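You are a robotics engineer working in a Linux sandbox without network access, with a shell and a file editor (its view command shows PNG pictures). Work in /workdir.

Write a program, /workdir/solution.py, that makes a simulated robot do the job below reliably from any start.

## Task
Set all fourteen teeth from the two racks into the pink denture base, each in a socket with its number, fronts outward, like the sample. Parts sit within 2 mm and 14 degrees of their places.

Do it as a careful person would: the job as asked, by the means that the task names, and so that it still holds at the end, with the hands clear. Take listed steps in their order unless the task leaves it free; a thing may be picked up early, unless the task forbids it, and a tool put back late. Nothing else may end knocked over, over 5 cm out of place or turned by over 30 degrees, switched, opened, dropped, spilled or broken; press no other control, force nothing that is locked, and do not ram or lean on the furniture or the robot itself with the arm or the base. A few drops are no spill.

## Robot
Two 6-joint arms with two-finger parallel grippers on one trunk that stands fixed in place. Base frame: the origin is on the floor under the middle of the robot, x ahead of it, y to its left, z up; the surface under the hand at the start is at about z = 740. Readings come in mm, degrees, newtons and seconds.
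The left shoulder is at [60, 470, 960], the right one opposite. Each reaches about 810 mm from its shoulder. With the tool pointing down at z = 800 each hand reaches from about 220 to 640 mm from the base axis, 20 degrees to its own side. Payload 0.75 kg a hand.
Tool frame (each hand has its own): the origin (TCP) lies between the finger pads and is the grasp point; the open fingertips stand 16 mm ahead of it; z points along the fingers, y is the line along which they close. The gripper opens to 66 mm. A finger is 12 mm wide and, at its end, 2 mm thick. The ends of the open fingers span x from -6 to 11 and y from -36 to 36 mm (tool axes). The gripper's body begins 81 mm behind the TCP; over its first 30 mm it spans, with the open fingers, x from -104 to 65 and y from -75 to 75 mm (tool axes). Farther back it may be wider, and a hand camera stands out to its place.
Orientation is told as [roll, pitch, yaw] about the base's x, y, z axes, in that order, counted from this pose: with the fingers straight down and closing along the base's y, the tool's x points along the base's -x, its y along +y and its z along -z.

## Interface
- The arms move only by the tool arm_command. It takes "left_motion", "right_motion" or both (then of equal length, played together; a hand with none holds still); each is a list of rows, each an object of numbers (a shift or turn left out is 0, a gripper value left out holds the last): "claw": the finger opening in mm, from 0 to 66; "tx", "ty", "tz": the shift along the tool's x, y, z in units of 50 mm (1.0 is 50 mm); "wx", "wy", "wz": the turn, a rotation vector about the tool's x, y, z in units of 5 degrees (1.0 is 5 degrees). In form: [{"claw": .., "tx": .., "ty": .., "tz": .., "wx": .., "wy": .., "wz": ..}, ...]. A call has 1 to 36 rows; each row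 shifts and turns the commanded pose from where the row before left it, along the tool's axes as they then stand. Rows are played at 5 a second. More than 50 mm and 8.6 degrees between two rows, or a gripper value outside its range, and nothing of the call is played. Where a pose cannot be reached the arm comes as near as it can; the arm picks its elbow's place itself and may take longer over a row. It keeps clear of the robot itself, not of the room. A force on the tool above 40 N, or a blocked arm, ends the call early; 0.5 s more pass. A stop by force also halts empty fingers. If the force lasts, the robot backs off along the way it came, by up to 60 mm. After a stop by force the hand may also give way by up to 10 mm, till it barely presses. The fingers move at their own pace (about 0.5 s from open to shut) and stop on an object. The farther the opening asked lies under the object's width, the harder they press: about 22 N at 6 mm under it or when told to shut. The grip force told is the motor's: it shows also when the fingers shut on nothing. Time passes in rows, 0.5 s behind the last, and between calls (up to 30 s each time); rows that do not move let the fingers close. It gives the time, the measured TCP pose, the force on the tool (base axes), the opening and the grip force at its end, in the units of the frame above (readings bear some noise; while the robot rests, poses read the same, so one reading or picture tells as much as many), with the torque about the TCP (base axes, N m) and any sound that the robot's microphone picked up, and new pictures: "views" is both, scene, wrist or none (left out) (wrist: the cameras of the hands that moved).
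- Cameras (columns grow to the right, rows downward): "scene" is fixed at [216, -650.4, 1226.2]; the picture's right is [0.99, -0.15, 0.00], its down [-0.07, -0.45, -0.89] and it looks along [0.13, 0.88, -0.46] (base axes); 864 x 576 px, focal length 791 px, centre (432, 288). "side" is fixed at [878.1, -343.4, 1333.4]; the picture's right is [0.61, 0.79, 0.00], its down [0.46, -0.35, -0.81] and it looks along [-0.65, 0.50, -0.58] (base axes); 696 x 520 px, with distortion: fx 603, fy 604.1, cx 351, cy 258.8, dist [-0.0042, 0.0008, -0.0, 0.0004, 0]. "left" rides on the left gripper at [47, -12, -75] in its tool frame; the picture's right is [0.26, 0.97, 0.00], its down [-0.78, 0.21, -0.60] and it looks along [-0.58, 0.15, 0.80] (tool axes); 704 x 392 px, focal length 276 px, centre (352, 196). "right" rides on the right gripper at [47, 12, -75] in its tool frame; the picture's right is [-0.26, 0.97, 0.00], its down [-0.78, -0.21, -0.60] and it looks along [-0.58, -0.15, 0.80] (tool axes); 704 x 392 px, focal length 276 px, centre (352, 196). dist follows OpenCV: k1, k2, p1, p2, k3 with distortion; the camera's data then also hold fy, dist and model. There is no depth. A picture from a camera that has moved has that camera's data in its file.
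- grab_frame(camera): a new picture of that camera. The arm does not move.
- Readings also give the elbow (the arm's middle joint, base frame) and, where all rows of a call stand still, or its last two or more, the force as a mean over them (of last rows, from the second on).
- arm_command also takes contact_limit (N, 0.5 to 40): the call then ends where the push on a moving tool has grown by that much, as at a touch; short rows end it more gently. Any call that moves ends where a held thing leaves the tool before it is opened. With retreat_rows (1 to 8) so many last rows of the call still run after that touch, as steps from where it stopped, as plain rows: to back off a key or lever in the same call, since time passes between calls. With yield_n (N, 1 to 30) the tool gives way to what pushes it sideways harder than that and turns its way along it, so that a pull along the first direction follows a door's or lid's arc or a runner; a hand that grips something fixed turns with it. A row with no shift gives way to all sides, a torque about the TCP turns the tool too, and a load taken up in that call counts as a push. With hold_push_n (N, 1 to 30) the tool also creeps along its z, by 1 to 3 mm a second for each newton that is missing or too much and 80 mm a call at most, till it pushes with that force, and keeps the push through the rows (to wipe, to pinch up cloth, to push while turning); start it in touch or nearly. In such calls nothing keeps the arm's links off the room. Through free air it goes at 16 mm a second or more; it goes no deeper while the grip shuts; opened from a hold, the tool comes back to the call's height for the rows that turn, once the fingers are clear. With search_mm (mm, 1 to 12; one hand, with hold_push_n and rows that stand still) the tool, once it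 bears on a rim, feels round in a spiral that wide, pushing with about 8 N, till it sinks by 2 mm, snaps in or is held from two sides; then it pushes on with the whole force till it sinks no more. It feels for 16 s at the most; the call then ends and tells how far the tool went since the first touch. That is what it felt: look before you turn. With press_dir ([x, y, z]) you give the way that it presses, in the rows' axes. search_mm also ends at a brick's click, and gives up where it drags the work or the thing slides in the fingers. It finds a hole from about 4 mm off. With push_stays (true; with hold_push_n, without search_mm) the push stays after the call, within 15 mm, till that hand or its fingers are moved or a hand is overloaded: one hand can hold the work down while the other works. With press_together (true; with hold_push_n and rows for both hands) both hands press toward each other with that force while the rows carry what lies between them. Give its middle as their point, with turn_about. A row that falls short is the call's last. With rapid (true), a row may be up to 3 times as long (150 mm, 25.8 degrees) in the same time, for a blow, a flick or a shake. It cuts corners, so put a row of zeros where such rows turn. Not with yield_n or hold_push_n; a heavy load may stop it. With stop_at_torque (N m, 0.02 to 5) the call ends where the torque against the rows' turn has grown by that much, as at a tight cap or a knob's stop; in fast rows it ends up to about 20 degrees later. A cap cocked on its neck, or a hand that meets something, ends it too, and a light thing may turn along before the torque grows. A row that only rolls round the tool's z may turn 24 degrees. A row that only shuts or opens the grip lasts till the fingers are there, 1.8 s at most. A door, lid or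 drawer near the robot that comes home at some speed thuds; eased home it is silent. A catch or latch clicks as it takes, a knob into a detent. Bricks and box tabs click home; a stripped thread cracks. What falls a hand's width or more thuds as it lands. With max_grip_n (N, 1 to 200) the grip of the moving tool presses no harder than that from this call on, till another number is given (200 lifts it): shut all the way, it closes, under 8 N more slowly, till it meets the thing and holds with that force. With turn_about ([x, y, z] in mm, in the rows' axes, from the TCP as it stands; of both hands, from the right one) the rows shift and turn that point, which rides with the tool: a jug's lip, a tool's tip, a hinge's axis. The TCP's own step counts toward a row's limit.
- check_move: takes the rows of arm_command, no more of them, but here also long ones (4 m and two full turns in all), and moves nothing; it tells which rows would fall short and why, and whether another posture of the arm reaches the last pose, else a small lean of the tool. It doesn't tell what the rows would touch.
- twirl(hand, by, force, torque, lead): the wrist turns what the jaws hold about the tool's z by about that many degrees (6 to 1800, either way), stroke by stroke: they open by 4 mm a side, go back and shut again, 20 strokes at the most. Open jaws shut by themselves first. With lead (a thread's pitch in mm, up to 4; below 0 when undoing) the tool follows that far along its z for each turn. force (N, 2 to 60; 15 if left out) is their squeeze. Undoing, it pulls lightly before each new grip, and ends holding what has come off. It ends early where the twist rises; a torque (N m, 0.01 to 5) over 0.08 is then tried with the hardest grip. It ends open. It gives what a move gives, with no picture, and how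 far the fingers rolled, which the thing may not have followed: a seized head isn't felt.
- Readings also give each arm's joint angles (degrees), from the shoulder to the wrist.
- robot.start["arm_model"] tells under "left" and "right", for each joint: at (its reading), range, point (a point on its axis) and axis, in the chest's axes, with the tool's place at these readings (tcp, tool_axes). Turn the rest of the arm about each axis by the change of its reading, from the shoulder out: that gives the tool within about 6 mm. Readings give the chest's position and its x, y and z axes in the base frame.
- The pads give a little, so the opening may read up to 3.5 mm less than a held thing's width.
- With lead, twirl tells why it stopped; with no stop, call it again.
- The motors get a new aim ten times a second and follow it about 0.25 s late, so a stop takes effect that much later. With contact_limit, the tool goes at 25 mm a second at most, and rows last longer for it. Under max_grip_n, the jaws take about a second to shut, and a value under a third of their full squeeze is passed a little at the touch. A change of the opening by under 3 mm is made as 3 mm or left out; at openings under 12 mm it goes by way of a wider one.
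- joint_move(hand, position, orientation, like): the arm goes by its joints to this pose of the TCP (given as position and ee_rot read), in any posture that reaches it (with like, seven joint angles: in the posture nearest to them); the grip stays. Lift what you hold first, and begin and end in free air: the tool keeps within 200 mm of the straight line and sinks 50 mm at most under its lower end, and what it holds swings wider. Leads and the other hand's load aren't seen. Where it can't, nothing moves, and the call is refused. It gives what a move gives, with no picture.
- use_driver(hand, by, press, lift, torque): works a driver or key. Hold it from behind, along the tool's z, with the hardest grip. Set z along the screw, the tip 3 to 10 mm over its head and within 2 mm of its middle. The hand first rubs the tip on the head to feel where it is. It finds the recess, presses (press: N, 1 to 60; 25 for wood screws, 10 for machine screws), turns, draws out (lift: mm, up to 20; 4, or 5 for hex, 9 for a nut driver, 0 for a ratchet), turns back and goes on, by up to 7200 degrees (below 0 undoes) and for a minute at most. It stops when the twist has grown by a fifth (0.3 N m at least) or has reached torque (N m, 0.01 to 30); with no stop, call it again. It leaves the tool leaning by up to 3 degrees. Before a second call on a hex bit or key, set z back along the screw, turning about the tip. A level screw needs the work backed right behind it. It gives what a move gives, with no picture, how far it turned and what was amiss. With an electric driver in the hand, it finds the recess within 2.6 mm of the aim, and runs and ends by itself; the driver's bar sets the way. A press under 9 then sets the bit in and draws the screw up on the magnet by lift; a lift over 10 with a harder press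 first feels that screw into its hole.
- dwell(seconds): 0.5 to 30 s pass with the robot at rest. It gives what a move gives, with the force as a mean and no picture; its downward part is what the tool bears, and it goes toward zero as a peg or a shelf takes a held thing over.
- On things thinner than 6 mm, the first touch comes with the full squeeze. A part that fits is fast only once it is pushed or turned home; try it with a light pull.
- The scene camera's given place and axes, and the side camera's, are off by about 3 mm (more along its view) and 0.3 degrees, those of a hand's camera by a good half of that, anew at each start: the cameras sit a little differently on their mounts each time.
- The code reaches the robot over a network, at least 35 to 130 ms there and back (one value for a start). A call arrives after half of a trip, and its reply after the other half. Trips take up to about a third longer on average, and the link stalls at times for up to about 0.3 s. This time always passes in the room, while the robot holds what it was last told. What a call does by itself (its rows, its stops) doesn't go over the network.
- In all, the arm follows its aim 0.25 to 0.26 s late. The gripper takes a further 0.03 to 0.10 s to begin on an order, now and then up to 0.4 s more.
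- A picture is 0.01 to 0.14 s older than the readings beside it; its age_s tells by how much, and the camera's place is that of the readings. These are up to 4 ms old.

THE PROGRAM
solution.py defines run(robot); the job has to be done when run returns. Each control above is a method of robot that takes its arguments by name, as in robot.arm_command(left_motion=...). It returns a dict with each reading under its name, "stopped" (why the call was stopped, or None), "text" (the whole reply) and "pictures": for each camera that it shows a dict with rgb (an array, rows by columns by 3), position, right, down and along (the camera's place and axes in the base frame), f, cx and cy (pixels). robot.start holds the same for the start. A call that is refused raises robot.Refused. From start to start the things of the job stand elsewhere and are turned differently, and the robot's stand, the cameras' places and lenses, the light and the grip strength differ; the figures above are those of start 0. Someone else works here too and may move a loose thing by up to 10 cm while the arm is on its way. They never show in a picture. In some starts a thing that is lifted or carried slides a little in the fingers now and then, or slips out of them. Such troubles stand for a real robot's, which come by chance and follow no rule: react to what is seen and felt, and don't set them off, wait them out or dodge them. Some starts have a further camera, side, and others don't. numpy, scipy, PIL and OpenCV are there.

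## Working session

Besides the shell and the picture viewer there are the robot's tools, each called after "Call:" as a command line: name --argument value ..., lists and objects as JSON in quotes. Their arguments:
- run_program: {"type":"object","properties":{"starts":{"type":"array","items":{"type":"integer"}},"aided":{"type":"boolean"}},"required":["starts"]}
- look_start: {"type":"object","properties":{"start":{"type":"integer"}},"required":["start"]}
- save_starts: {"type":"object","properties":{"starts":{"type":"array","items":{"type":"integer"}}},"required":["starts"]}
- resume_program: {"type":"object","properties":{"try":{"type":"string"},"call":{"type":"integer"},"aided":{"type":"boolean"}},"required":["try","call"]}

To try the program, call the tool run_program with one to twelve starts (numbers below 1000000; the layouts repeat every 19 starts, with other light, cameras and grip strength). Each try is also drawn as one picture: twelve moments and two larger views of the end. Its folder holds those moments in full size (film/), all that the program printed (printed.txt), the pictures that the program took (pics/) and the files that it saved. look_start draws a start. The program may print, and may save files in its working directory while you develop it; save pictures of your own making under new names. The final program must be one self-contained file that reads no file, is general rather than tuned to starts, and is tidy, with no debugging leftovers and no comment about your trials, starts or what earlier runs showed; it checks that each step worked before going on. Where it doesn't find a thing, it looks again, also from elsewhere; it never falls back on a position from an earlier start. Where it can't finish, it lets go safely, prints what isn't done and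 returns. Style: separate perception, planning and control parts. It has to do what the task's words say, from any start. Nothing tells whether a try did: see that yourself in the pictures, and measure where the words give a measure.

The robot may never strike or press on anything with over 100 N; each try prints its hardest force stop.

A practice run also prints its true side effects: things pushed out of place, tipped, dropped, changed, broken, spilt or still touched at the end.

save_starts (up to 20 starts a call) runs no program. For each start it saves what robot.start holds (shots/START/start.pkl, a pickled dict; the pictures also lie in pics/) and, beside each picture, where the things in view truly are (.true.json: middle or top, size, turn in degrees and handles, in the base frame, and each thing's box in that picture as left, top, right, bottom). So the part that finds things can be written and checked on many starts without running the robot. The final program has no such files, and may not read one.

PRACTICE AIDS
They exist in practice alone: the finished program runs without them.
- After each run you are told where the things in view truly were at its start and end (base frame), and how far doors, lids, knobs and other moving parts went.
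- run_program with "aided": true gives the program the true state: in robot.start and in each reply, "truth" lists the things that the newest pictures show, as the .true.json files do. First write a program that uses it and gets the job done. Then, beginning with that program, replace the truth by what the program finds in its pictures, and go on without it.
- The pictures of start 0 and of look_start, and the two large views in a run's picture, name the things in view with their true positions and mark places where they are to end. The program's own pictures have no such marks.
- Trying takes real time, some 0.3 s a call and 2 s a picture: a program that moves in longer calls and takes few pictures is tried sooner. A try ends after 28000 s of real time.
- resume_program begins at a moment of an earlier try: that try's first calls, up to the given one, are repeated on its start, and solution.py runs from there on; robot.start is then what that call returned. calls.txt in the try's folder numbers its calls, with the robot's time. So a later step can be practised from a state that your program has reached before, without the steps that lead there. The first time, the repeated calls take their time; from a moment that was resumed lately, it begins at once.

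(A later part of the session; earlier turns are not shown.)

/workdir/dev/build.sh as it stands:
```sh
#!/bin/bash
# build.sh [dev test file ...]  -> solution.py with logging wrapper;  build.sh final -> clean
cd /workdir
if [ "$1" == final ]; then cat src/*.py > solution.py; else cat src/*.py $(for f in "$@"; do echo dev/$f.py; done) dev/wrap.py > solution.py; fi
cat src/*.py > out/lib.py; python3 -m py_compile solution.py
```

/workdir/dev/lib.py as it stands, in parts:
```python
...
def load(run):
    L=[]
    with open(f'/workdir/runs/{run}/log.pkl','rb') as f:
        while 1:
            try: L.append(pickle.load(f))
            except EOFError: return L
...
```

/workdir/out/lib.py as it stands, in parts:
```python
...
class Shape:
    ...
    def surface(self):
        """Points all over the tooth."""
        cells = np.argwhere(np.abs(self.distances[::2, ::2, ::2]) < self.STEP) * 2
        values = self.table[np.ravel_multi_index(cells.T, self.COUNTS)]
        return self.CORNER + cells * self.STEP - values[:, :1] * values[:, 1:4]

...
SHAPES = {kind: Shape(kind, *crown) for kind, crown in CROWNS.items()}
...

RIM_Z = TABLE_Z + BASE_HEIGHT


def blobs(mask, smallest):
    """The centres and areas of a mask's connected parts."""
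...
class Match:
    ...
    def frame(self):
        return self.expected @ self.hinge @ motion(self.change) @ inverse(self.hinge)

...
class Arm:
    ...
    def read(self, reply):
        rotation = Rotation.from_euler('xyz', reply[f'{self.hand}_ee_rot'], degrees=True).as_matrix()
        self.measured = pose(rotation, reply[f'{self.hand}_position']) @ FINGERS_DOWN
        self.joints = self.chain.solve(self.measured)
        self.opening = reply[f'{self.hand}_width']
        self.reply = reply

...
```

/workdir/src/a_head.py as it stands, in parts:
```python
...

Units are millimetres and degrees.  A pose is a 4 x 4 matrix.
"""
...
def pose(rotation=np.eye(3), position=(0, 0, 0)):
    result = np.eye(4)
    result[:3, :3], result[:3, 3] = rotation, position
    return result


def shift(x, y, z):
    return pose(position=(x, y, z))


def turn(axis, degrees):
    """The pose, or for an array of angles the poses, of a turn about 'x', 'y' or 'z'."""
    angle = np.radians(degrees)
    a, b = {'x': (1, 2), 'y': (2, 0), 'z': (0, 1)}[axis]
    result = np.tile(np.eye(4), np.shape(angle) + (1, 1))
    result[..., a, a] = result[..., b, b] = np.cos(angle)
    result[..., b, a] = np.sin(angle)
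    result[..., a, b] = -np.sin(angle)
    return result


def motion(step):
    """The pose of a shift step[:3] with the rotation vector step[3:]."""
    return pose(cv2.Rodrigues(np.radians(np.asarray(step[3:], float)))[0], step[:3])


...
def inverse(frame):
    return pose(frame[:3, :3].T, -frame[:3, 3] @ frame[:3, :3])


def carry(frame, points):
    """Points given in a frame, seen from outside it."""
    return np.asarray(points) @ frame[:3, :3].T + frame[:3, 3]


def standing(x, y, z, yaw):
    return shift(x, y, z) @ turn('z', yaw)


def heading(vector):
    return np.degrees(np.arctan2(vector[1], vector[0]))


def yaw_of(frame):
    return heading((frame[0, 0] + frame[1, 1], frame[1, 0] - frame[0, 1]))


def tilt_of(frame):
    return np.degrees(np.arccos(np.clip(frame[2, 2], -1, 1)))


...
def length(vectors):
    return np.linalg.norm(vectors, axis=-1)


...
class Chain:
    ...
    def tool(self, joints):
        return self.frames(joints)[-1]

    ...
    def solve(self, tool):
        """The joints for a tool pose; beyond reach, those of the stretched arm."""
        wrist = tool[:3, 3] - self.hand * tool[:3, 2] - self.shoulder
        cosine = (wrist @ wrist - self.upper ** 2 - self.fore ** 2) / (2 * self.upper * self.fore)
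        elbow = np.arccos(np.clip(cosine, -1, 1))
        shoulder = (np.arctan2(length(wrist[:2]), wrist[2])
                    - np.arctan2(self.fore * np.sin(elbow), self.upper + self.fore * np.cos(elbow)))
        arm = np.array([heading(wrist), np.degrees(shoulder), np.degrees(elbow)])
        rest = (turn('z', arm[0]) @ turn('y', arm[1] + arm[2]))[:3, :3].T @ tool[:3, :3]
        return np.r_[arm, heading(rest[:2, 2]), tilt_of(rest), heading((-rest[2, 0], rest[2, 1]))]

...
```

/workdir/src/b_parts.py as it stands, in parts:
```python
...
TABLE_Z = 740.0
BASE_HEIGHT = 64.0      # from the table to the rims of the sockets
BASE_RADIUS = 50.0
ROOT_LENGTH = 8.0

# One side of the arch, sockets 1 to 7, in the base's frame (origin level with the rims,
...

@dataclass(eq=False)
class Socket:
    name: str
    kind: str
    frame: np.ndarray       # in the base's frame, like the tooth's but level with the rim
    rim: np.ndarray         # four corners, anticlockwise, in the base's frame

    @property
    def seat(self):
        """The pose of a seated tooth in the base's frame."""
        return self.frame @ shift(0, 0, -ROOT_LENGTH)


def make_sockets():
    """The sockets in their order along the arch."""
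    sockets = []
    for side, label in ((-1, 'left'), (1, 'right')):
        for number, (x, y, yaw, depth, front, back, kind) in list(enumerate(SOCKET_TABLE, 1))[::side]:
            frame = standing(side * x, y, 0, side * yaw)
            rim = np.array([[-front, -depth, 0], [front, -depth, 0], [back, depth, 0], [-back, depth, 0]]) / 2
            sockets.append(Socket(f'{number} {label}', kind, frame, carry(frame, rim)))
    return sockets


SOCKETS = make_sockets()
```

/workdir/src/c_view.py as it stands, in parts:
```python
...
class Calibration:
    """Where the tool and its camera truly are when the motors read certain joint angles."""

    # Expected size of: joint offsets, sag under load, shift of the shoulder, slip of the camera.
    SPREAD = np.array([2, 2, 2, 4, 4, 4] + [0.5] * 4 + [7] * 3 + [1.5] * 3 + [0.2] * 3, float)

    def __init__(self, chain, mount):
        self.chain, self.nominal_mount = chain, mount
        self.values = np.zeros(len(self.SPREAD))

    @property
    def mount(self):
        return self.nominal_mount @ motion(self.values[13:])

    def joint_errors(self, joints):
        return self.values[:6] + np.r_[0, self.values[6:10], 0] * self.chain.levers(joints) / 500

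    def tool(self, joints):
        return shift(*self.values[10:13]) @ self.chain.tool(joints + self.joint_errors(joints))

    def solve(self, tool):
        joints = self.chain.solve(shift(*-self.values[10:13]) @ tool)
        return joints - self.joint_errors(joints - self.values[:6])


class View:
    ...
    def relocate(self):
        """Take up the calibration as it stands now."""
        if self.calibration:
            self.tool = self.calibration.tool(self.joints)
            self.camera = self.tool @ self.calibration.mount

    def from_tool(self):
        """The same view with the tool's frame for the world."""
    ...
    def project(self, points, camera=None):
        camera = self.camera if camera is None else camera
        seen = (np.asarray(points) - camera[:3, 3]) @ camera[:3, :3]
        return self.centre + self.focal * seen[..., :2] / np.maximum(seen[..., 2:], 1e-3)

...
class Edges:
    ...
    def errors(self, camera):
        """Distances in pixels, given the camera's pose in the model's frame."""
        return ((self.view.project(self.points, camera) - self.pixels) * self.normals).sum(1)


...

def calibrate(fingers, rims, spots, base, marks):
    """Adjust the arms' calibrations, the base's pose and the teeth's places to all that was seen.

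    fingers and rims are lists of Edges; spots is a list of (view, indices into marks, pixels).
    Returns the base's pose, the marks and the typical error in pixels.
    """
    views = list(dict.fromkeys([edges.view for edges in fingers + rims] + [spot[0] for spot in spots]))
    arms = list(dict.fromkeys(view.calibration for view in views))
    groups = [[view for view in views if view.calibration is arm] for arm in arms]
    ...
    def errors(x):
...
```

```bash
cd /workdir; mkdir -p old; cp -r src old/src_010; python3 - <<'EOF'
import numpy as np,re
p='/workdir/src/a_head.py';s=open(p).read()
s=s.replace('''    result = np.eye(4)
    result[:3, :3], result[:3, 3] = rotation, position
    return result
''','''    count = np.broadcast_shapes(np.shape(rotation)[:-2], np.shape(position)[:-1])
    result = np.zeros(count + (4, 4))
    result[..., :3, :3], result[..., :3, 3], result[..., 3, 3] = rotation, position, 1
    return result
''')
s=s.replace("Units are millimetres and degrees.  A pose is a 4 x 4 matrix.","Units are millimetres and degrees.  A pose is a 4 x 4 matrix; most helpers also take stacks of them.")
s=s.replace('''    """The pose, or for an array of angles the poses, of a turn about 'x', 'y' or 'z'."""''','''    """The pose of a turn about 'x', 'y' or 'z'."""''')
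s=s.replace('''    return pose(frame[:3, :3].T, -frame[:3, 3] @ frame[:3, :3])
''','''    return pose(frame[..., :3, :3].swapaxes(-1, -2), -(frame[..., None, :3, 3] @ frame[..., :3, :3])[..., 0, :])
''')
s=s.replace('''    return np.asarray(points) @ frame[:3, :3].T + frame[:3, 3]
''','''    origin = frame[..., :3, 3] if np.ndim(points) == 1 else frame[..., None, :3, 3]
    return np.asarray(points) @ frame[..., :3, :3].swapaxes(-1, -2) + origin
''')
s=s.replace("np.arctan2(vector[1], vector[0])","np.arctan2(vector[..., 1], vector[..., 0])")
s=s.replace("    return heading((frame[0, 0] + frame[1, 1], frame[1, 0] - frame[0, 1]))","    return heading(frame[..., :2, 0] + frame[..., 1::-1, 1] * [1, -1])")
s=s.replace("np.clip(frame[2, 2], -1, 1)","np.clip(frame[..., 2, 2], -1, 1)")
a=s.index("        wrist = tool[:3, 3] - self.hand")
s=s[:a]+'''        wrist = tool[..., :3, 3] - self.hand * tool[..., :3, 2] - self.shoulder
        cosine = (length(wrist) ** 2 - self.upper ** 2 - self.fore ** 2) / (2 * self.upper * self.fore)
        elbow = np.arccos(np.clip(cosine, -1, 1))
        shoulder = (np.arctan2(length(wrist[..., :2]), wrist[..., 2])
                    - np.arctan2(self.fore * np.sin(elbow), self.upper + self.fore * np.cos(elbow)))
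        azimuth, shoulder, elbow = heading(wrist), np.degrees(shoulder), np.degrees(elbow)
        rest = turn('y', -shoulder - elbow) @ turn('z', -azimuth) @ tool
        return np.stack([azimuth, shoulder, elbow, heading(rest[..., :, 2]), tilt_of(rest),
                         heading(rest[..., 2, :2] * [-1, 1])], -1)

    def allows(self, joints, margin=0.0):
        return np.all((joints > self.LOWEST + margin) & (joints < self.HIGHEST - margin), axis=-1)


'''
open(p,'w').write(s)

p='/workdir/src/b_parts.py';s=open(p).read()
s=s.replace('''BASE_HEIGHT = 64.0      # from the table to the rims of the sockets
BASE_RADIUS = 50.0
ROOT_LENGTH = 8.0
''','''RIM_Z = TABLE_Z + 64.5      # the level of the sockets' rims
BASE_RADIUS = 50.0
SOCKET_DEPTH = 7.4
ROOT_LENGTH = 8.0
''')
s=re.sub(r"\(([\d.]+), (-?[\d.]+), ([\d.]+), ([\d.]+), ([\d.]+), ([\d.]+), '",lambda m:"(%.2f, %.2f, %s, %s, %s, %s, '"%(float(m[1])*1.008,float(m[2])*1.008,m[3],m[4],m[5],m[6]),s)
s=s.replace("shift(0, 0, -ROOT_LENGTH)","shift(0, 0, -SOCKET_DEPTH)")
open(p,'w').write(s)
p='/workdir/src/d_base.py';s=open(p).read()
s=s.replace("RIM_Z = TABLE_Z + BASE_HEIGHT\n\n\n","");open(p,'w').write(s)

p='/workdir/src/c_view.py';s=open(p).read()
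s=s.replace('''    # Expected size of: joint offsets, sag under load, shift of the shoulder, slip of the camera.
    SPREAD = np.array([2, 2, 2, 4, 4, 4] + [0.5] * 4 + [7] * 3 + [1.5] * 3 + [0.2] * 3, float)''','''    # Expected size of: joint offsets, sag under load, shift and tilt of the shoulder, slip of the camera.
    SPREAD = np.array([2, 2, 2, 4, 4, 4] + [0.5] * 4 + [7, 7, 7, 0.3, 0.3] + [1.5] * 3 + [0.2] * 3, float)''')
s=s.replace('''        return self.nominal_mount @ motion(self.values[13:])
''','''        return self.nominal_mount @ motion(self.values[15:])

    @property
    def footing(self):
        return shift(*self.chain.shoulder) @ motion(np.r_[self.values[10:15], 0]) @ shift(*-self.chain.shoulder)
''')
s=s.replace("return shift(*self.values[10:13]) @ self.chain.tool(","return self.footing @ self.chain.tool(").replace("self.chain.solve(shift(*-self.values[10:13]) @ tool)","self.chain.solve(inverse(self.footing) @ tool)")
a=s.index("def calibrate(")
s=s[:a]+'''@dataclass
class Evidence:
    """What the arms are calibrated against."""
    fingers: list = field(default_factory=list)     # Edges of the fingertips
    rims: list = field(default_factory=list)        # Edges of the sockets
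    base: np.ndarray = field(default_factory=lambda: np.eye(4))
    marks: np.ndarray = field(default_factory=lambda: np.zeros((0, 3)))     # points on the teeth
    levels: list = field(default_factory=list)      # for each mark, its height and how sure that is
    spots: list = field(default_factory=list)       # (view, indices of marks, their pixels)

    def calibrate(self):
        """Adjust the arms' calibrations, the base's pose and the marks to all that was seen."""
        views = list(dict.fromkeys([edges.view for edges in self.fingers + self.rims]
                                   + [view for view, _, _ in self.spots]))
        arms = list(dict.fromkeys(view.calibration for view in views))
        groups = [[view for view in views if view.calibration is arm] for arm in arms]
        free = len(arms) * len(Calibration.SPREAD)
        heights, doubts = np.reshape(self.levels, (-1, 2)).T

        def unpack(x):
            for arm, values in zip(arms, np.split(x[:free], len(arms))):
                arm.values = values * Calibration.SPREAD
            return (self.base @ standing(x[free], x[free + 1], 0, x[free + 2]),
                    self.marks + x[free + 3:].reshape(-1, 3))

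        def cost(x):
            base, marks = unpack(x)
            to_base, cameras, mounts = inverse(base), {}, {arm: arm.mount for arm in arms}
            for arm, group in zip(arms, groups):
                cameras.update(zip(group, arm.tool(np.array([view.joints for view in group])) @ mounts[arm]))
            misfit = np.concatenate(
                [edges.errors(mounts[edges.view.calibration]) / 0.4 for edges in self.fingers]
                + [edges.errors(to_base @ cameras[edges.view]) / 2 for edges in self.rims]
                + [(view.project(marks[which], cameras[view]) - pixels).ravel() / 0.45
                   for view, which, pixels in self.spots])
            return np.r_[misfit / (1 + misfit ** 2 / 4) ** 0.4, x[:free], (marks[:, 2] - heights) / doubts,
                         x[free:] / 50]

        start = np.concatenate([arm.values / Calibration.SPREAD for arm in arms] + [np.zeros(3 + self.marks.size)])
        self.base, self.marks = unpack(least_squares(cost, start, max_nfev=12).x)
        for view in views:
            view.relocate()


'''
s=s.replace('''            self.camera = self.tool @ self.calibration.mount
''','''            self.camera = self.tool @ self.calibration.mount
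            self.__dict__.pop('finger_mask', None)
''')
open(p,'w').write(s)
EOF
cat > dev/f9.py <<'EOF'
exec(open('/workdir/dev/lib.py').read())
for k,s in SHAPES.items():
    print(k,'%.1f'%s.height)
    for name,f in(('front',lambda p:p[:,1].min()),('back',lambda p:p[:,1].max()),('side',lambda p:p[:,0].max())):
        print('   %5s'%name,' '.join('%5.1f'%f(s.surface[np.abs(s.surface[:,2]-z)<.3]) for z in np.arange(7,min(s.height,17.1),1)))
lay=pickle.load(open('out/lay.pkl','rb'))
for l in range(19):
    T=[t for t in lay[l] if t['name'] in SHAPES];R=[t for t in lay[l] if 'rack' in t['name']];out=[]
    for t in T:
        for r in R:
            q=carry(inverse(standing(*r['centre'],r['yaw'])),t['centre']);d=length(np.maximum(np.abs(q[:2])-np.array(r['size'][:2])/2,0))
            if d<22: out.append('%s d%.0f t%d z%d'%(t['name'][:4],d,t['tilt'],t['centre'][2]))
    print(l,len(R),[r['size'] for r in R][:1],out,sorted({t['name'] for t in lay[l]}-set(SHAPES)) if l<2 else '')
EOF
dev/build.sh t2; python3 dev/f9.py; grep -n "SOCKET_TABLE = " -A9 src/b_parts.py
```

```text
central incisor 16.7
   front  -2.6  -2.9  -3.0  -3.0  -3.0  -2.9  -2.9  -2.7  -2.4  -2.1
    back   2.5   2.5   2.5   1.9   1.4   0.9   0.6   0.4   0.1  -0.4
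    side   2.8   2.9   3.1   3.2   3.4   3.5   3.6   3.5   3.3   2.8
lateral incisor 16.3
   front  -2.5  -3.0  -3.1  -3.1  -3.0  -2.9  -2.8  -2.5  -2.2  -1.8
    back   2.2   2.4   2.8   2.0   1.4   0.9   0.5   0.4   0.1  -0.5
    side   2.1   2.3   2.3   2.4   2.5   2.7   2.7   2.7   2.5   1.9
canine 17.7
   front  -2.8  -3.0  -3.4  -3.7  -3.8  -3.8  -3.8  -3.6  -3.4  -3.1  -2.6
    back   2.8   2.9   3.0   3.1   2.9   2.1   1.6   1.3   1.1   0.8   0.0
    side   2.4   2.6   3.0   3.2   3.3   3.3   3.2   3.0   2.8   2.4   1.8
premolar 15.6
   front  -3.1  -3.4  -3.9  -4.1  -4.1  -4.1  -4.0  -3.6  -2.9
    back   3.1   3.4   3.9   4.1   4.1   4.1   4.0   3.6   2.9
    side   1.8   2.4   2.8   2.9   3.0   2.9   2.9   2.6   2.0
molar 15.5
   front  -3.7  -4.3  -4.7  -4.9  -4.9  -4.9  -4.8  -4.5  -3.9
    back   3.7   4.3   4.7   4.9   4.9   4.9   4.8   4.5   3.9
    side   3.2   3.9   4.3   4.5   4.5   4.5   4.4   4.1   3.5
0 0 [] [] ['dial', 'pink denture base']
1 2 [[150.0, 40.0, 13.0]] ['cani d21 t0 z749'] ['pink denture base', 'tooth rack']
2 1 [[150.0, 40.0, 13.0]] [] 
3 1 [[150.0, 40.0, 13.0]] ['mola d9 t81 z744'] 
4 1 [[150.0, 40.0, 13.0]] [] 
5 1 [[150.0, 40.0, 13.0]] [] 
6 1 [[150.0, 40.0, 13.0]] [] 
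7 1 [[150.0, 40.0, 13.0]] [] 
8 1 [[150.0, 40.0, 13.0]] ['late d19 t0 z748', 'mola d14 t0 z748'] 
9 1 [[150.0, 40.0, 13.0]] ['prem d21 t0 z748'] 
10 1 [[150.0, 40.0, 13.0]] [] 
11 1 [[150.0, 40.0, 13.0]] ['mola d19 t0 z748'] 
12 1 [[150.0, 40.0, 13.0]] [] 
13 1 [[150.0, 40.0, 13.0]] [] 
14 1 [[150.0, 40.0, 13.0]] [] 
15 1 [[150.0, 40.0, 13.0]] [] 
16 1 [[150.0, 40.0, 13.0]] [] 
17 1 [[150.0, 40.0, 13.0]] [] 
18 1 [[150.0, 40.0, 13.0]] [] 
13:SOCKET_TABLE = (
14-    (4.36, -23.98, 11.8, 5.66, 6.45, 3.73, 'central incisor'),
15-    (11.60, -21.02, 33.0, 4.99, 5.01, 2.95, 'lateral incisor'),
16-    (17.04, -16.00, 51.1, 6.22, 5.55, 3.45, 'canine'),
17-    (21.05, -9.55, 63.5, 6.83, 4.31, 4.31, 'premolar'),
18-    (23.89, -2.76, 70.9, 6.83, 4.31, 4.31, 'premolar'),
19-    (26.12, 5.82, 79.5, 8.05, 7.10, 7.10, 'molar'),
20-    (27.36, 16.11, 85.6, 8.05, 7.10, 7.10, 'molar'),
21-)
22-GUM_WIDTH = 13.5
```

```bash
cd /workdir; ls; ls src dev runs old; wc -l src/*.py; cat src/a_head.py src/b_parts.py
```

```text
__pycache__
dev
old
out
pics
runs
shots
solution.py
src
start0
dev:
a1.py
a10.py
a11.py
a2.py
a3.py
a4.py
a5.py
a6.py
a7.py
a8.py
a9.py
a9b.py
arm.py
b1.py
b2.py
b3.py
b4.py
b5.py
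b6.py
b7.py
base.py
bb_teeth_fit.py
bs.py
build.sh
c1.py
c2.py
c3.py
closeinst_off.py
d1.py
d2.py
d3.py
d4.py
d5.py
d6.py
d7.py
d8.py
d9.py
e1.py
e2.py
e3.py
e4.py
e5.py
e6.py
f1.py
f2.py
f3.py
f4.py
f5.py
f6.py
f7.py
f8.py
f9.py
f_fit_old.py
fitshape.py
kin.py
kv.py
lib.py
mk.sh
mont.py
relief_off.py
showfit.py
summ.py
t1.py
t2.py
teeth.py
v.py
wrap.py

old:
src_010

runs:
002_start1
003_start0
004_start0
005_start0
005_start6
005_start7
006_start7
007_start0
008_start0
008_start7
009_start0
009_start12
009_start8
010_start0
010_start14

src:
a_head.py
b_parts.py
bb_teeth.py
c_view.py
d_base.py
e_spot.py
f_fit.py
k_plan.py
m_arm.py
n_survey.py
  156 src/a_head.py
   75 src/b_parts.py
  115 src/bb_teeth.py
  212 src/c_view.py
  131 src/d_base.py
   46 src/e_spot.py
  236 src/f_fit.py
  135 src/k_plan.py
  138 src/m_arm.py
  115 src/n_survey.py
 1359 total
"""Set fourteen teeth into the numbered sockets of the pink denture base.

Each arm first calibrates its joints and hand camera against its own fingers, the base and
the teeth.  Every tooth is then recognised by fitting shape models to close views, taken by
the crown, measured again in the fingers, lowered into its socket and checked there.

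Units are millimetres and degrees.  A pose is a 4 x 4 matrix; most helpers also take stacks of them.
"""
from copy import copy
from dataclasses import dataclass, field, replace
from functools import cached_property

import cv2
import numpy as np
from scipy import ndimage
from scipy.optimize import least_squares, linear_sum_assignment
from scipy.spatial.transform import Rotation

# ======================================================================================
# Geometry
# ======================================================================================

UP = np.array([0.0, 0.0, 1.0])


def pose(rotation=np.eye(3), position=(0, 0, 0)):
    count = np.broadcast_shapes(np.shape(rotation)[:-2], np.shape(position)[:-1])
    result = np.zeros(count + (4, 4))
    result[..., :3, :3], result[..., :3, 3], result[..., 3, 3] = rotation, position, 1
    return result


def shift(x, y, z):
    return pose(position=(x, y, z))


def turn(axis, degrees):
    """The pose of a turn about 'x', 'y' or 'z'."""
    angle = np.radians(degrees)
    a, b = {'x': (1, 2), 'y': (2, 0), 'z': (0, 1)}[axis]
    result = np.tile(np.eye(4), np.shape(angle) + (1, 1))
    result[..., a, a] = result[..., b, b] = np.cos(angle)
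    result[..., b, a] = np.sin(angle)
    result[..., a, b] = -np.sin(angle)
    return result


def motion(step):
    """The pose of a shift step[:3] with the rotation vector step[3:]."""
    return pose(cv2.Rodrigues(np.radians(np.asarray(step[3:], float)))[0], step[:3])


def step_of(change):
    """The inverse of motion()."""
    return np.r_[change[:3, 3], Rotation.from_matrix(change[:3, :3]).as_rotvec(degrees=True)]


def inverse(frame):
    return pose(frame[..., :3, :3].swapaxes(-1, -2), -(frame[..., None, :3, 3] @ frame[..., :3, :3])[..., 0, :])


def carry(frame, points):
    """Points given in a frame, seen from outside it."""
    origin = frame[..., :3, 3] if np.ndim(points) == 1 else frame[..., None, :3, 3]
    return np.asarray(points) @ frame[..., :3, :3].swapaxes(-1, -2) + origin


def standing(x, y, z, yaw):
    return shift(x, y, z) @ turn('z', yaw)


def heading(vector):
    return np.degrees(np.arctan2(vector[..., 1], vector[..., 0]))


def yaw_of(frame):
    return heading(frame[..., :2, 0] + frame[..., 1::-1, 1] * [1, -1])


def tilt_of(frame):
    return np.degrees(np.arccos(np.clip(frame[..., 2, 2], -1, 1)))


def wrap(degrees):
    return (degrees + 180) % 360 - 180


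def length(vectors):
    return np.linalg.norm(vectors, axis=-1)


def unit(vectors):
    return vectors / np.maximum(length(vectors), 1e-9)[..., None]


def gap(a, b):
    """The level distance between two points."""
    return length(np.asarray(a)[..., :2] - np.asarray(b)[..., :2])


FINGERS_DOWN = turn('y', 180)


class Chain:
    """One arm's links.  Joints: azimuth, shoulder, elbow, forearm roll, wrist pitch, spin."""

    AXES = 'zyyzyz'
    LOWEST = np.array([-120, -70, 20, -100, 16, -171])
    HIGHEST = np.array([120, 79, 150, 100, 120, 171])

    def __init__(self, model, chest):
        points = np.array(model['point'])
        shoulder, elbow, wrist = points[1], points[3], points[5]
        self.shoulder = shoulder + chest
        self.upper, self.fore = length(elbow - shoulder), length(wrist - elbow)
        self.hand = length(np.array(model['tcp']) - wrist)

    def frames(self, joints):
        """The frames behind the six joints, then the tool's; joints may be an array of rows."""
        frame, frames = shift(*self.shoulder), []
        for index, link in enumerate((0, self.upper, self.fore, 0, 0, self.hand)):
            frames.append(frame @ turn(self.AXES[index], joints[..., index]))
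            frame = frames[-1] @ shift(0, 0, link)
        return frames + [frame]

    def tool(self, joints):
        return self.frames(joints)[-1]

    def jacobian(self, joints, point):
        """How far a point of the tool moves for each degree of each joint: (..., joint, xyz)."""
        *frames, tool = self.frames(joints)
        place = tool[..., :3, :3] @ point + tool[..., :3, 3]
        swings = [np.cross(frame[..., :3, 'xyz'.index(axis)], place - frame[..., :3, 3])
                  for frame, axis in zip(frames, self.AXES)]
        return np.radians(np.stack(swings, axis=-2))

    def levers(self, joints):
        """The lever of the gripper's weight about each joint."""
        return -np.degrees(self.jacobian(joints, np.array([0.0, 0.0, -100.0]))[..., 2])

    def solve(self, tool):
        """The joints for a tool pose; beyond reach, those of the stretched arm."""
        wrist = tool[..., :3, 3] - self.hand * tool[..., :3, 2] - self.shoulder
        cosine = (length(wrist) ** 2 - self.upper ** 2 - self.fore ** 2) / (2 * self.upper * self.fore)
        elbow = np.arccos(np.clip(cosine, -1, 1))
        shoulder = (np.arctan2(length(wrist[..., :2]), wrist[..., 2])
                    - np.arctan2(self.fore * np.sin(elbow), self.upper + self.fore * np.cos(elbow)))
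        azimuth, shoulder, elbow = heading(wrist), np.degrees(shoulder), np.degrees(elbow)
        rest = turn('y', -shoulder - elbow) @ turn('z', -azimuth) @ tool
        return np.stack([azimuth, shoulder, elbow, heading(rest[..., :, 2]), tilt_of(rest),
                         heading(rest[..., 2, :2] * [-1, 1])], -1)

    def allows(self, joints, margin=0.0):
        return np.all((joints > self.LOWEST + margin) & (joints < self.HIGHEST - margin), axis=-1)


# ======================================================================================
# Shapes of the parts
# ======================================================================================

TABLE_Z = 740.0
RIM_Z = TABLE_Z + 64.5      # the level of the sockets' rims
BASE_RADIUS = 50.0
SOCKET_DEPTH = 7.4
ROOT_LENGTH = 8.0

# One side of the arch, sockets 1 to 7, in the base's frame (origin level with the rims,
# front toward -y): x, y, yaw, depth, width at the front and at the back, kind of tooth.
SOCKET_TABLE = (
    (4.36, -23.98, 11.8, 5.66, 6.45, 3.73, 'central incisor'),
    (11.60, -21.02, 33.0, 4.99, 5.01, 2.95, 'lateral incisor'),
    (17.04, -16.00, 51.1, 6.22, 5.55, 3.45, 'canine'),
    (21.05, -9.55, 63.5, 6.83, 4.31, 4.31, 'premolar'),
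    (23.89, -2.76, 70.9, 6.83, 4.31, 4.31, 'premolar'),
    (26.12, 5.82, 79.5, 8.05, 7.10, 7.10, 'molar'),
    (27.36, 16.11, 85.6, 8.05, 7.10, 7.10, 'molar'),
)
GUM_WIDTH = 13.5
GUM_END = (27.5, 23.0)

# One finger, in the tool's frame with y counted from its gripping edge: three corners of the
# tip, then the same three edges further back.
FINGER = np.array([[9.21, 0.0, 15.71], [9.21, 1.54, 15.71], [-0.68, 0.0, 15.71],
                   [14.62, 2.31, -10.0], [14.62, 11.98, -10.0], [-9.48, 2.31, -10.0]])
FINGERTIP = np.array([4.3, 0.0, 15.7])      # the middle between the two tips
GRIP_POINT = FINGERTIP - (0, 0, 1.5)
WIDE_OPEN = 66.0
GRIPPER_BODY = np.array([(x, y, z) for x in np.linspace(-104, 65, 8) for y in np.linspace(-75, 75, 7) for z in (-81, -130)])


def finger_corners(opening, side):
    return (FINGER + [0, opening / 2, 0]) * [1, side, 1]


def gripper_points(opening):
    """Points all over the outside of the fingers and the lower part of the gripper."""
    heights = np.array([15.7, 13, 10, 6, 0, -10, -20, -35, -50, -65, -81])
    sections = [np.interp(-heights, (-15.7, 10, 20, 81), limits) for limits in
                ((-0.7, -9.5, -16, -36), (9.2, 14.6, 23, 42), (0, 2.3, 3, 8), (1.5, 12, 20, 42))]
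    fingers = [(x, side * (y + opening / 2), z) for z, low, high, inner, outer in zip(heights, *sections)
               for x in np.linspace(low, high, 7) for y in (inner, outer) for side in (1, -1)]
    return np.vstack([fingers, GRIPPER_BODY])


@dataclass(eq=False)
class Socket:
    name: str
    kind: str
    frame: np.ndarray       # in the base's frame, like the tooth's but level with the rim
    rim: np.ndarray         # four corners, anticlockwise, in the base's frame

    @property
    def seat(self):
        """The pose of a seated tooth in the base's frame."""
        return self.frame @ shift(0, 0, -SOCKET_DEPTH)


def make_sockets():
    """The sockets in their order along the arch."""
    sockets = []
    for side, label in ((-1, 'left'), (1, 'right')):
        for number, (x, y, yaw, depth, front, back, kind) in list(enumerate(SOCKET_TABLE, 1))[::side]:
            frame = standing(side * x, y, 0, side * yaw)
            rim = np.array([[-front, -depth, 0], [front, -depth, 0], [back, depth, 0], [-back, depth, 0]]) / 2
            sockets.append(Socket(f'{number} {label}', kind, frame, carry(frame, rim)))
    return sockets


SOCKETS = make_sockets()
```

```bash
cd /workdir; cat src/c_view.py; head -c 3000 src/bb_teeth.py; echo; echo ...; tail -n 60 src/bb_teeth.py | cut -c1-200
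```

```text
# ======================================================================================
# Perception: cameras and calibration
# ======================================================================================

def camera_pose(picture):
    axes = np.array([picture['right'], picture['down'], picture['along']], float).T
    return pose(Rotation.from_matrix(axes).as_matrix(), picture['position'])


class Calibration:
    """Where the tool and its camera truly are when the motors read certain joint angles."""

    # Expected size of: joint offsets, sag under load, shift and tilt of the shoulder, slip of the camera.
    SPREAD = np.array([2, 2, 2, 4, 4, 4] + [0.5] * 4 + [7, 7, 7, 0.3, 0.3] + [1.5] * 3 + [0.2] * 3, float)

    def __init__(self, chain, mount):
        self.chain, self.nominal_mount = chain, mount
        self.values = np.zeros(len(self.SPREAD))

    @property
    def mount(self):
        return self.nominal_mount @ motion(self.values[15:])

    @property
    def footing(self):
        return shift(*self.chain.shoulder) @ motion(np.r_[self.values[10:15], 0]) @ shift(*-self.chain.shoulder)

    def joint_errors(self, joints):
        return self.values[:6] + np.r_[0, self.values[6:10], 0] * self.chain.levers(joints) / 500

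    def tool(self, joints):
        return self.footing @ self.chain.tool(joints + self.joint_errors(joints))

    def solve(self, tool):
        joints = self.chain.solve(inverse(self.footing) @ tool)
        return joints - self.joint_errors(joints - self.values[:6])


class View:
    """A picture and the pose of its camera.  A hand's view also knows the arm's state."""

    def __init__(self, picture, calibration=None, joints=None, opening=None):
        self.rgb = np.asarray(picture['rgb'])
        self.focal = picture['f']
        self.centre = np.array([picture['cx'], picture['cy']]) - 0.5
        self.size = np.array(self.rgb.shape[1::-1])
        self.calibration, self.joints, self.opening = calibration, joints, opening
        self.tool, self.camera = None, camera_pose(picture)
        self.relocate()

    def relocate(self):
        """Take up the calibration as it stands now."""
        if self.calibration:
            self.tool = self.calibration.tool(self.joints)
            self.camera = self.tool @ self.calibration.mount
            self.__dict__.pop('finger_mask', None)

    def from_tool(self):
        """The same view with the tool's frame for the world."""
        view = copy(self)
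        view.tool, view.camera = np.eye(4), self.calibration.mount
        return view

    def project(self, points, camera=None):
        camera = self.camera if camera is None else camera
        seen = (np.asarray(points) - camera[:3, 3]) @ camera[:3, :3]
        return self.centre + self.focal * seen[..., :2] / np.maximum(seen[..., 2:], 1e-3)

    def rays(self, pixels):
        slopes = (np.asarray(pixels) - self.centre) / self.focal
        return unit(np.concatenate([slopes, np.ones_like(slopes[..., :1])], -1) @ self.camera[:3, :3].T)

    def on_level(self, pixels, z):
        """Where the rays of some pixels meet a level plane."""
        rays = self.rays(pixels)
        return self.camera[:3, 3] + rays * (z - self.camera[2, 3]) / np.minimum(rays[..., 2:], -1e-3)

    def scale_at(self, point):
        """Pixels for one millimetre at a point."""
        return self.focal / max((point - self.camera[:3, 3]) @ self.camera[:3, 2], 1.0)

    def shows(self, points, border=4):
        """Whether points are in the picture and not behind the hand's own fingers."""
        pixels = self.project(points)
        inside = np.all((pixels > border) & (pixels < self.size - border - 1), axis=-1)
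        column, row = np.moveaxis(np.clip(pixels, 0, self.size - 1).astype(int), -1, 0)
        return inside & ~self.finger_mask[row, column]

    @cached_property
    def finger_mask(self):
        mask = np.zeros(self.rgb.shape[:2], np.uint8)
        for side in (1, -1) if self.calibration else ():
            corners = finger_corners(self.opening, side)
            far_ends = corners[3:] + 1.9 * (corners[3:] - corners[:3])
            outline = self.project(np.vstack([corners, far_ends]), self.calibration.mount)
            cv2.fillConvexPoly(mask, cv2.convexHull(np.round(outline).astype(np.int32)), 1)
        return cv2.dilate(mask, np.ones((3, 3), np.uint8)) > 0

    @cached_property
    def colour(self):
        """The picture, balanced so that the table is about (1, 1, 1)."""
        pixels = self.rgb[::6, ::6].reshape(-1, 3).astype(np.float32) + 1
        brightness = pixels.sum(1)
        pixels = pixels[brightness >= np.percentile(brightness, 60)]
        return (self.rgb / np.median(pixels, axis=0)).astype(np.float32)

    @cached_property
    def redness(self):
        smooth = cv2.GaussianBlur(self.colour, (0, 0), 0.6)
        return smooth[..., 0] - smooth[..., 1]

    @cached_property
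    def pink(self):
        red, green, blue = np.moveaxis(cv2.GaussianBlur(self.colour, (0, 0), 0.8) + 0.03, -1, 0)
        return (red > 1.3 * green) & (blue > 0.93 * green) & (red > 0.12)

    @cached_property
    def yellowness(self):
        smooth = cv2.GaussianBlur(self.colour, (0, 0), 0.8) + 0.04
        return np.log(smooth[..., 1] / smooth[..., 2])


def sample(image, pixels):
    return ndimage.map_coordinates(image, [pixels[..., 1], pixels[..., 0]], order=1, mode='nearest')


def find_edges(image, pixels, normals, reach, contrast):
    """The steepest rise of an image along each normal: where it is, and whether it is clear."""
    steps = np.arange(-reach - 1, reach + 1.01, 0.25)
    profiles = sample(image, pixels[:, None] + steps[:, None] * normals[:, None])
    rises, steps = profiles[:, 6:] - profiles[:, :-6], steps[3:-3]
    best = np.clip(rises.argmax(1), 1, len(steps) - 2)
    before, peak, after = (rises[np.arange(len(best)), best + offset] for offset in (-1, 0, 1))
    place = steps[best] + 0.25 * np.clip((before - after) / (2 * (before - 2 * peak + after) - 1e-9), -1, 1)
    return pixels + place[:, None] * normals, (peak > contrast) & (best > 1) & (best < len(steps) - 2)


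@dataclass
class Edges:
    """Points of a model, and the edges that they were matched with in a view."""
    view: View
    points: np.ndarray
    pixels: np.ndarray
    normals: np.ndarray

    def errors(self, camera):
        """Distances in pixels, given the camera's pose in the model's frame."""
        return ((self.view.project(self.points, camera) - self.pixels) * self.normals).sum(1)


def finger_edges(view, reach):
    """Match the outline of the fingertips, which are black against whatever lies behind."""
    mount, points, normals = view.calibration.mount, [], []
    for side in (1, -1):
        corners = finger_corners(view.opening, side)
        outline = view.project(corners, mount)
        for a, b in ((1, 4), (0, 2), (2, 5)):
            normal = unit((outline[b] - outline[a])[::-1] * [1, -1])
            normal *= np.sign(normal @ (outline[a] - outline.mean(0)))
            if ((outline - outline[a]) @ normal).max() < 0.01:
                points.append(corners[a] + np.linspace(0.15, 0.75, 5)[:, None] * (corners[b] - corners[a]))
                normals.append(np.tile(normal, (5, 1)))
    points, normals = np.vstack(points), np.vstack(normals)
    grey = cv2.GaussianBlur(view.colour.mean(2), (0, 0), 0.6)
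    pixels, clear = find_edges(grey, view.project(points, mount), normals, reach, 0.15)
    return Edges(view, points[clear], pixels[clear], normals[clear])


@dataclass
class Evidence:
    """What the arms are calibrated against."""
    fingers: list = field(default_factory=list)     # Edges of the fingertips
    rims: list = field(default_factory=list)        # Edges of the sockets
    base: np.ndarray = field(default_factory=lambda: np.eye(4))
    marks: np.ndarray = field(default_factory=lambda: np.zeros((0, 3)))     # points on the teeth
    levels: list = field(default_factory=list)      # for each mark, its height and how sure that is
    spots: list = field(default_factory=list)       # (view, indices of marks, their pixels)

    def calibrate(self):
        """Adjust the arms' calibrations, the base's pose and the marks to all that was seen."""
        views = list(dict.fromkeys([edges.view for edges in self.fingers + self.rims]
                                   + [view for view, _, _ in self.spots]))
        arms = list(dict.fromkeys(view.calibration for view in views))
        groups = [[view for view in views if view.calibration is arm] for arm in arms]
        free = len(arms) * len(Calibration.SPREAD)
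        heights, doubts = np.reshape(self.levels, (-1, 2)).T

        def unpack(x):
            for arm, values in zip(arms, np.split(x[:free], len(arms))):
                arm.values = values * Calibration.SPREAD
            return (self.base @ standing(x[free], x[free + 1], 0, x[free + 2]),
                    self.marks + x[free + 3:].reshape(-1, 3))

        def cost(x):
            base, marks = unpack(x)
            to_base, cameras, mounts = inverse(base), {}, {arm: arm.mount for arm in arms}
            for arm, group in zip(arms, groups):
                cameras.update(zip(group, arm.tool(np.array([view.joints for view in group])) @ mounts[arm]))
            misfit = np.concatenate(
                [edges.errors(mounts[edges.view.calibration]) / 0.4 for edges in self.fingers]
                + [edges.errors(to_base @ cameras[edges.view]) / 2 for edges in self.rims]
                + [(view.project(marks[which], cameras[view]) - pixels).ravel() / 0.45
                   for view, which, pixels in self.spots])
            return np.r_[misfit / (1 + misfit ** 2 / 4) ** 0.4, x[:free], (marks[:, 2] - heights) / doubts,
                         x[free:] / 50]

        start = np.concatenate([arm.values / Calibration.SPREAD for arm in arms] + [np.zeros(3 + self.marks.size)])
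        self.base, self.marks = unpack(least_squares(cost, start, max_nfev=12).x)
        for view in views:
            view.relocate()


# Each crown is a blend of lumps with hollows cut out of it.  Both are rounded boxes: the middle's
# y and z, half width, half depth, height below and above the middle, squareness of the level and
# of the upright section, and how y leans with z.
CROWNS = {
    'central incisor': (
        [(-0.05, 11.94, 3.14, 2.84, 5.87, 3.37, 2.93, 3.29, 0.07),
         (-1.09, 13.44, 3.45, 1.09, 4.14, 3.3, 3.3, 2.75, -0.07)],
        [(3.33, 15.35, 5.09, 3.35, 6.56, 4.26, 2.99, 2.57, -0.13)]),
    'lateral incisor': (
        [(0.2, 11.84, 2.39, 3.04, 5.19, 3.31, 2.91, 3.54, 0.13),
         (-1.18, 13.48, 2.57, 1, 3.61, 2.79, 3.51, 2.91, 0.02)],
        [(4.58, 14.22, 4.85, 4.38, 5.72, 4.59, 2.95, 2.3, -0.14)]),
    'canine': (
        [(-0.32, 10.45, 3.03, 3.34, 4.24, 5.68, 2.31, 2.22, -0.11),
         (-0.87, 11.8, 3.07, 2.37, 4.54, 5.86, 2.34, 2.35, -0.08)],
        [(3.03, 16.64, 4.11, 2.2, 5.58, 3.59, 2.74, 2.5, -0.11)]),
    'premolar': (
        [(0, 11.17, 2.96, 4.1, 4.31, 4.53, 2.63, 2.69, 0)],
        [(0, 18.81, 100, 3.69, 5, 5, 1, 1, 0)]),
    'molar': (
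        [(0, 11.34, 4.49, 4.89, 4.54, 4.38, 2.97, 3.18, 0)],
        [(0, 18.77, 100, 5.44, 5, 5, 1, 1, 0),
         (0, 19.5, 6.63, 100, 5, 5, 1, 1, 0)]),
}
ROOT_PLAY = (1.12, 0.22)        # how far the root lies inside its socket's rim, at its tip and top


def rounded_box(x, y, z, numbers):
    """About how far the points of a grid are from the surface of a lump."""
    middle_y, middle_z, wide, deep, below, above, level, upright, lean = numbers
    y, z = y - middle_y - lean * (z - middle_z), z - middle_z
    size = (np.abs(x / wide) ** level + np.abs(y / deep) ** level) ** (upright / level)
    size = (size + np.abs(z / np.where(z < 0, below, above)) ** upright) ** (1 / upright)
    return (size - 1) / (length(np.stack(np.gradient(size, Shape.STEP), -1)) + 1e-3)


class Shape:
    """A kind of tooth.  Its frame is at the root's tip, with z up and the front toward -y."""

    STEP = 0.25
    CORNER = np.array([-6.5, -7.0, -1.5])
    COUNTS = np.array([53, 57, 87])

    def __init__(self, kind, lumps, hollows):
        self.kind = kind
        self.period = 180 if 'molar' in kind else 360       # the turn after which it looks the same
        x, y, z = np.ix_(*[low + self.STEP * np.arange(count) for low, count in zip(self.CORNER, self.COUNTS)])
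        crown = -0.35 * np.logaddexp.reduce([-rounded_box(x, y, z, lump) / 0.35 for lump in lumps])
        for hollow in hollows:
            crown = 0.1 * np.logaddexp(crown / 0.1, -rounded_box(x, y, z, hollow) / 0.1)
        depth, front, back = next(row[3:6] for row in SOCKET_TABLE if row[6] == kind)
        slant = (back - front) / depth / 2
        sides = np.maximum((np.abs(x) - (front + back) / 4 - slant * y) / np.hypot(1, slant), np.abs(y) - depth / 2)
        walls = np.maximum(sides + np.interp(z, (0, ROOT_LENGTH), ROOT_PLAY), np.maximum(-z, z - ROOT_LENGTH))
        self.distances = np.minimum(crown, walls).astype(np.float32)
        normals 
...
        normals = unit(np.stack(np.gradient(self.distances), -1))
        shelter = ndimage.gaussian_filter(np.clip(0.5 - self.distances / self.STEP, 0, 1), 1.0 / self.STEP)
        self.table = np.concatenate([self.distances[..., None], normals, shelter[..., None]], -1).reshape(-1, 5)

    @cached_property
    def surface(self):
        """Points all over the tooth."""
        cells = np.argwhere(np.abs(self.distances[::2, ::2, ::2]) < self.STEP) * 2
        values = self.table[np.ravel_multi_index(cells.T, self.COUNTS)]
        return self.CORNER + cells * self.STEP - values[:, :1] * values[:, 1:4]

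    @cached_property
    def height(self):
        return self.surface[:, 2].max()

    def cells(self, points):
        return np.clip((points - self.CORNER) / self.STEP, 0, self.COUNTS - 1.001)

    def lookup(self, points):
        """For each point: its distance from the surface, the normal, and how sheltered it is."""
        cells = self.cells(points)
        whole = cells.astype(int)
        strides = np.array([self.COUNTS[1] * self.COUNTS[2], self.COUNTS[2], 1])
        values = self.table[(np.indices((2, 2, 2)).T @ strides)[..., None] + whole @ strides]
        for share in (cells - whole).T[::-1, :, None].astype(np.float32):
            values = values[0] + share * (values[1] - values[0])
        return values

    def trace(self, origins, directions):
        """Follow rays: which come near the tooth, and how far it is to their first and deepest points."""
        with np.errstate(divide='ignore'):
            ends = (np.array([self.CORNER + 1, self.CORNER + self.COUNTS * self.STEP - 1])[:, None] - origins) / directions
        near, far = ends.min(0).max(1), ends.max(0).min(1)
        rays = np.flatnonzero(far > near)
        origins, directions, near, far = origins[rays], directions[rays], near[rays], far[rays]

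        def distances(along):
            cells = (self.cells(origins + along[..., None] * directions) + 0.5).astype(int)
            return self.distances[cells[..., 0], cells[..., 1], cells[..., 2]]

        along, first = near, near
        least = np.full(len(rays), 9.0)
        deepest = near
        for _ in range(22):
            distance = distances(along)
            first = np.where((distance < least) & (least > 0.0), along, first)
            deepest, least = np.where(distance < least, along, deepest), np.minimum(distance, least)
            along = np.minimum(along + np.maximum(0.85 * distance, 0.5), far)
        keep = least < 0.8
        rays, origins, directions, first, deepest = (item[keep] for item in (rays, origins, directions, first, deepest))
        for step in (0.4, 0.2):
            trials = deepest + np.array([[-step], [0], [step]])
            values = self.lookup((origins + trials[..., None] * directions).reshape(-1, 3))[:, 0].reshape(3, -1)
            deepest = trials[values.argmin(0), np.arange(len(rays))]
        return rays, first, deepest


SHAPES = {kind: Shape(kind, *crown) for kind, crown in CROWNS.items()}
```

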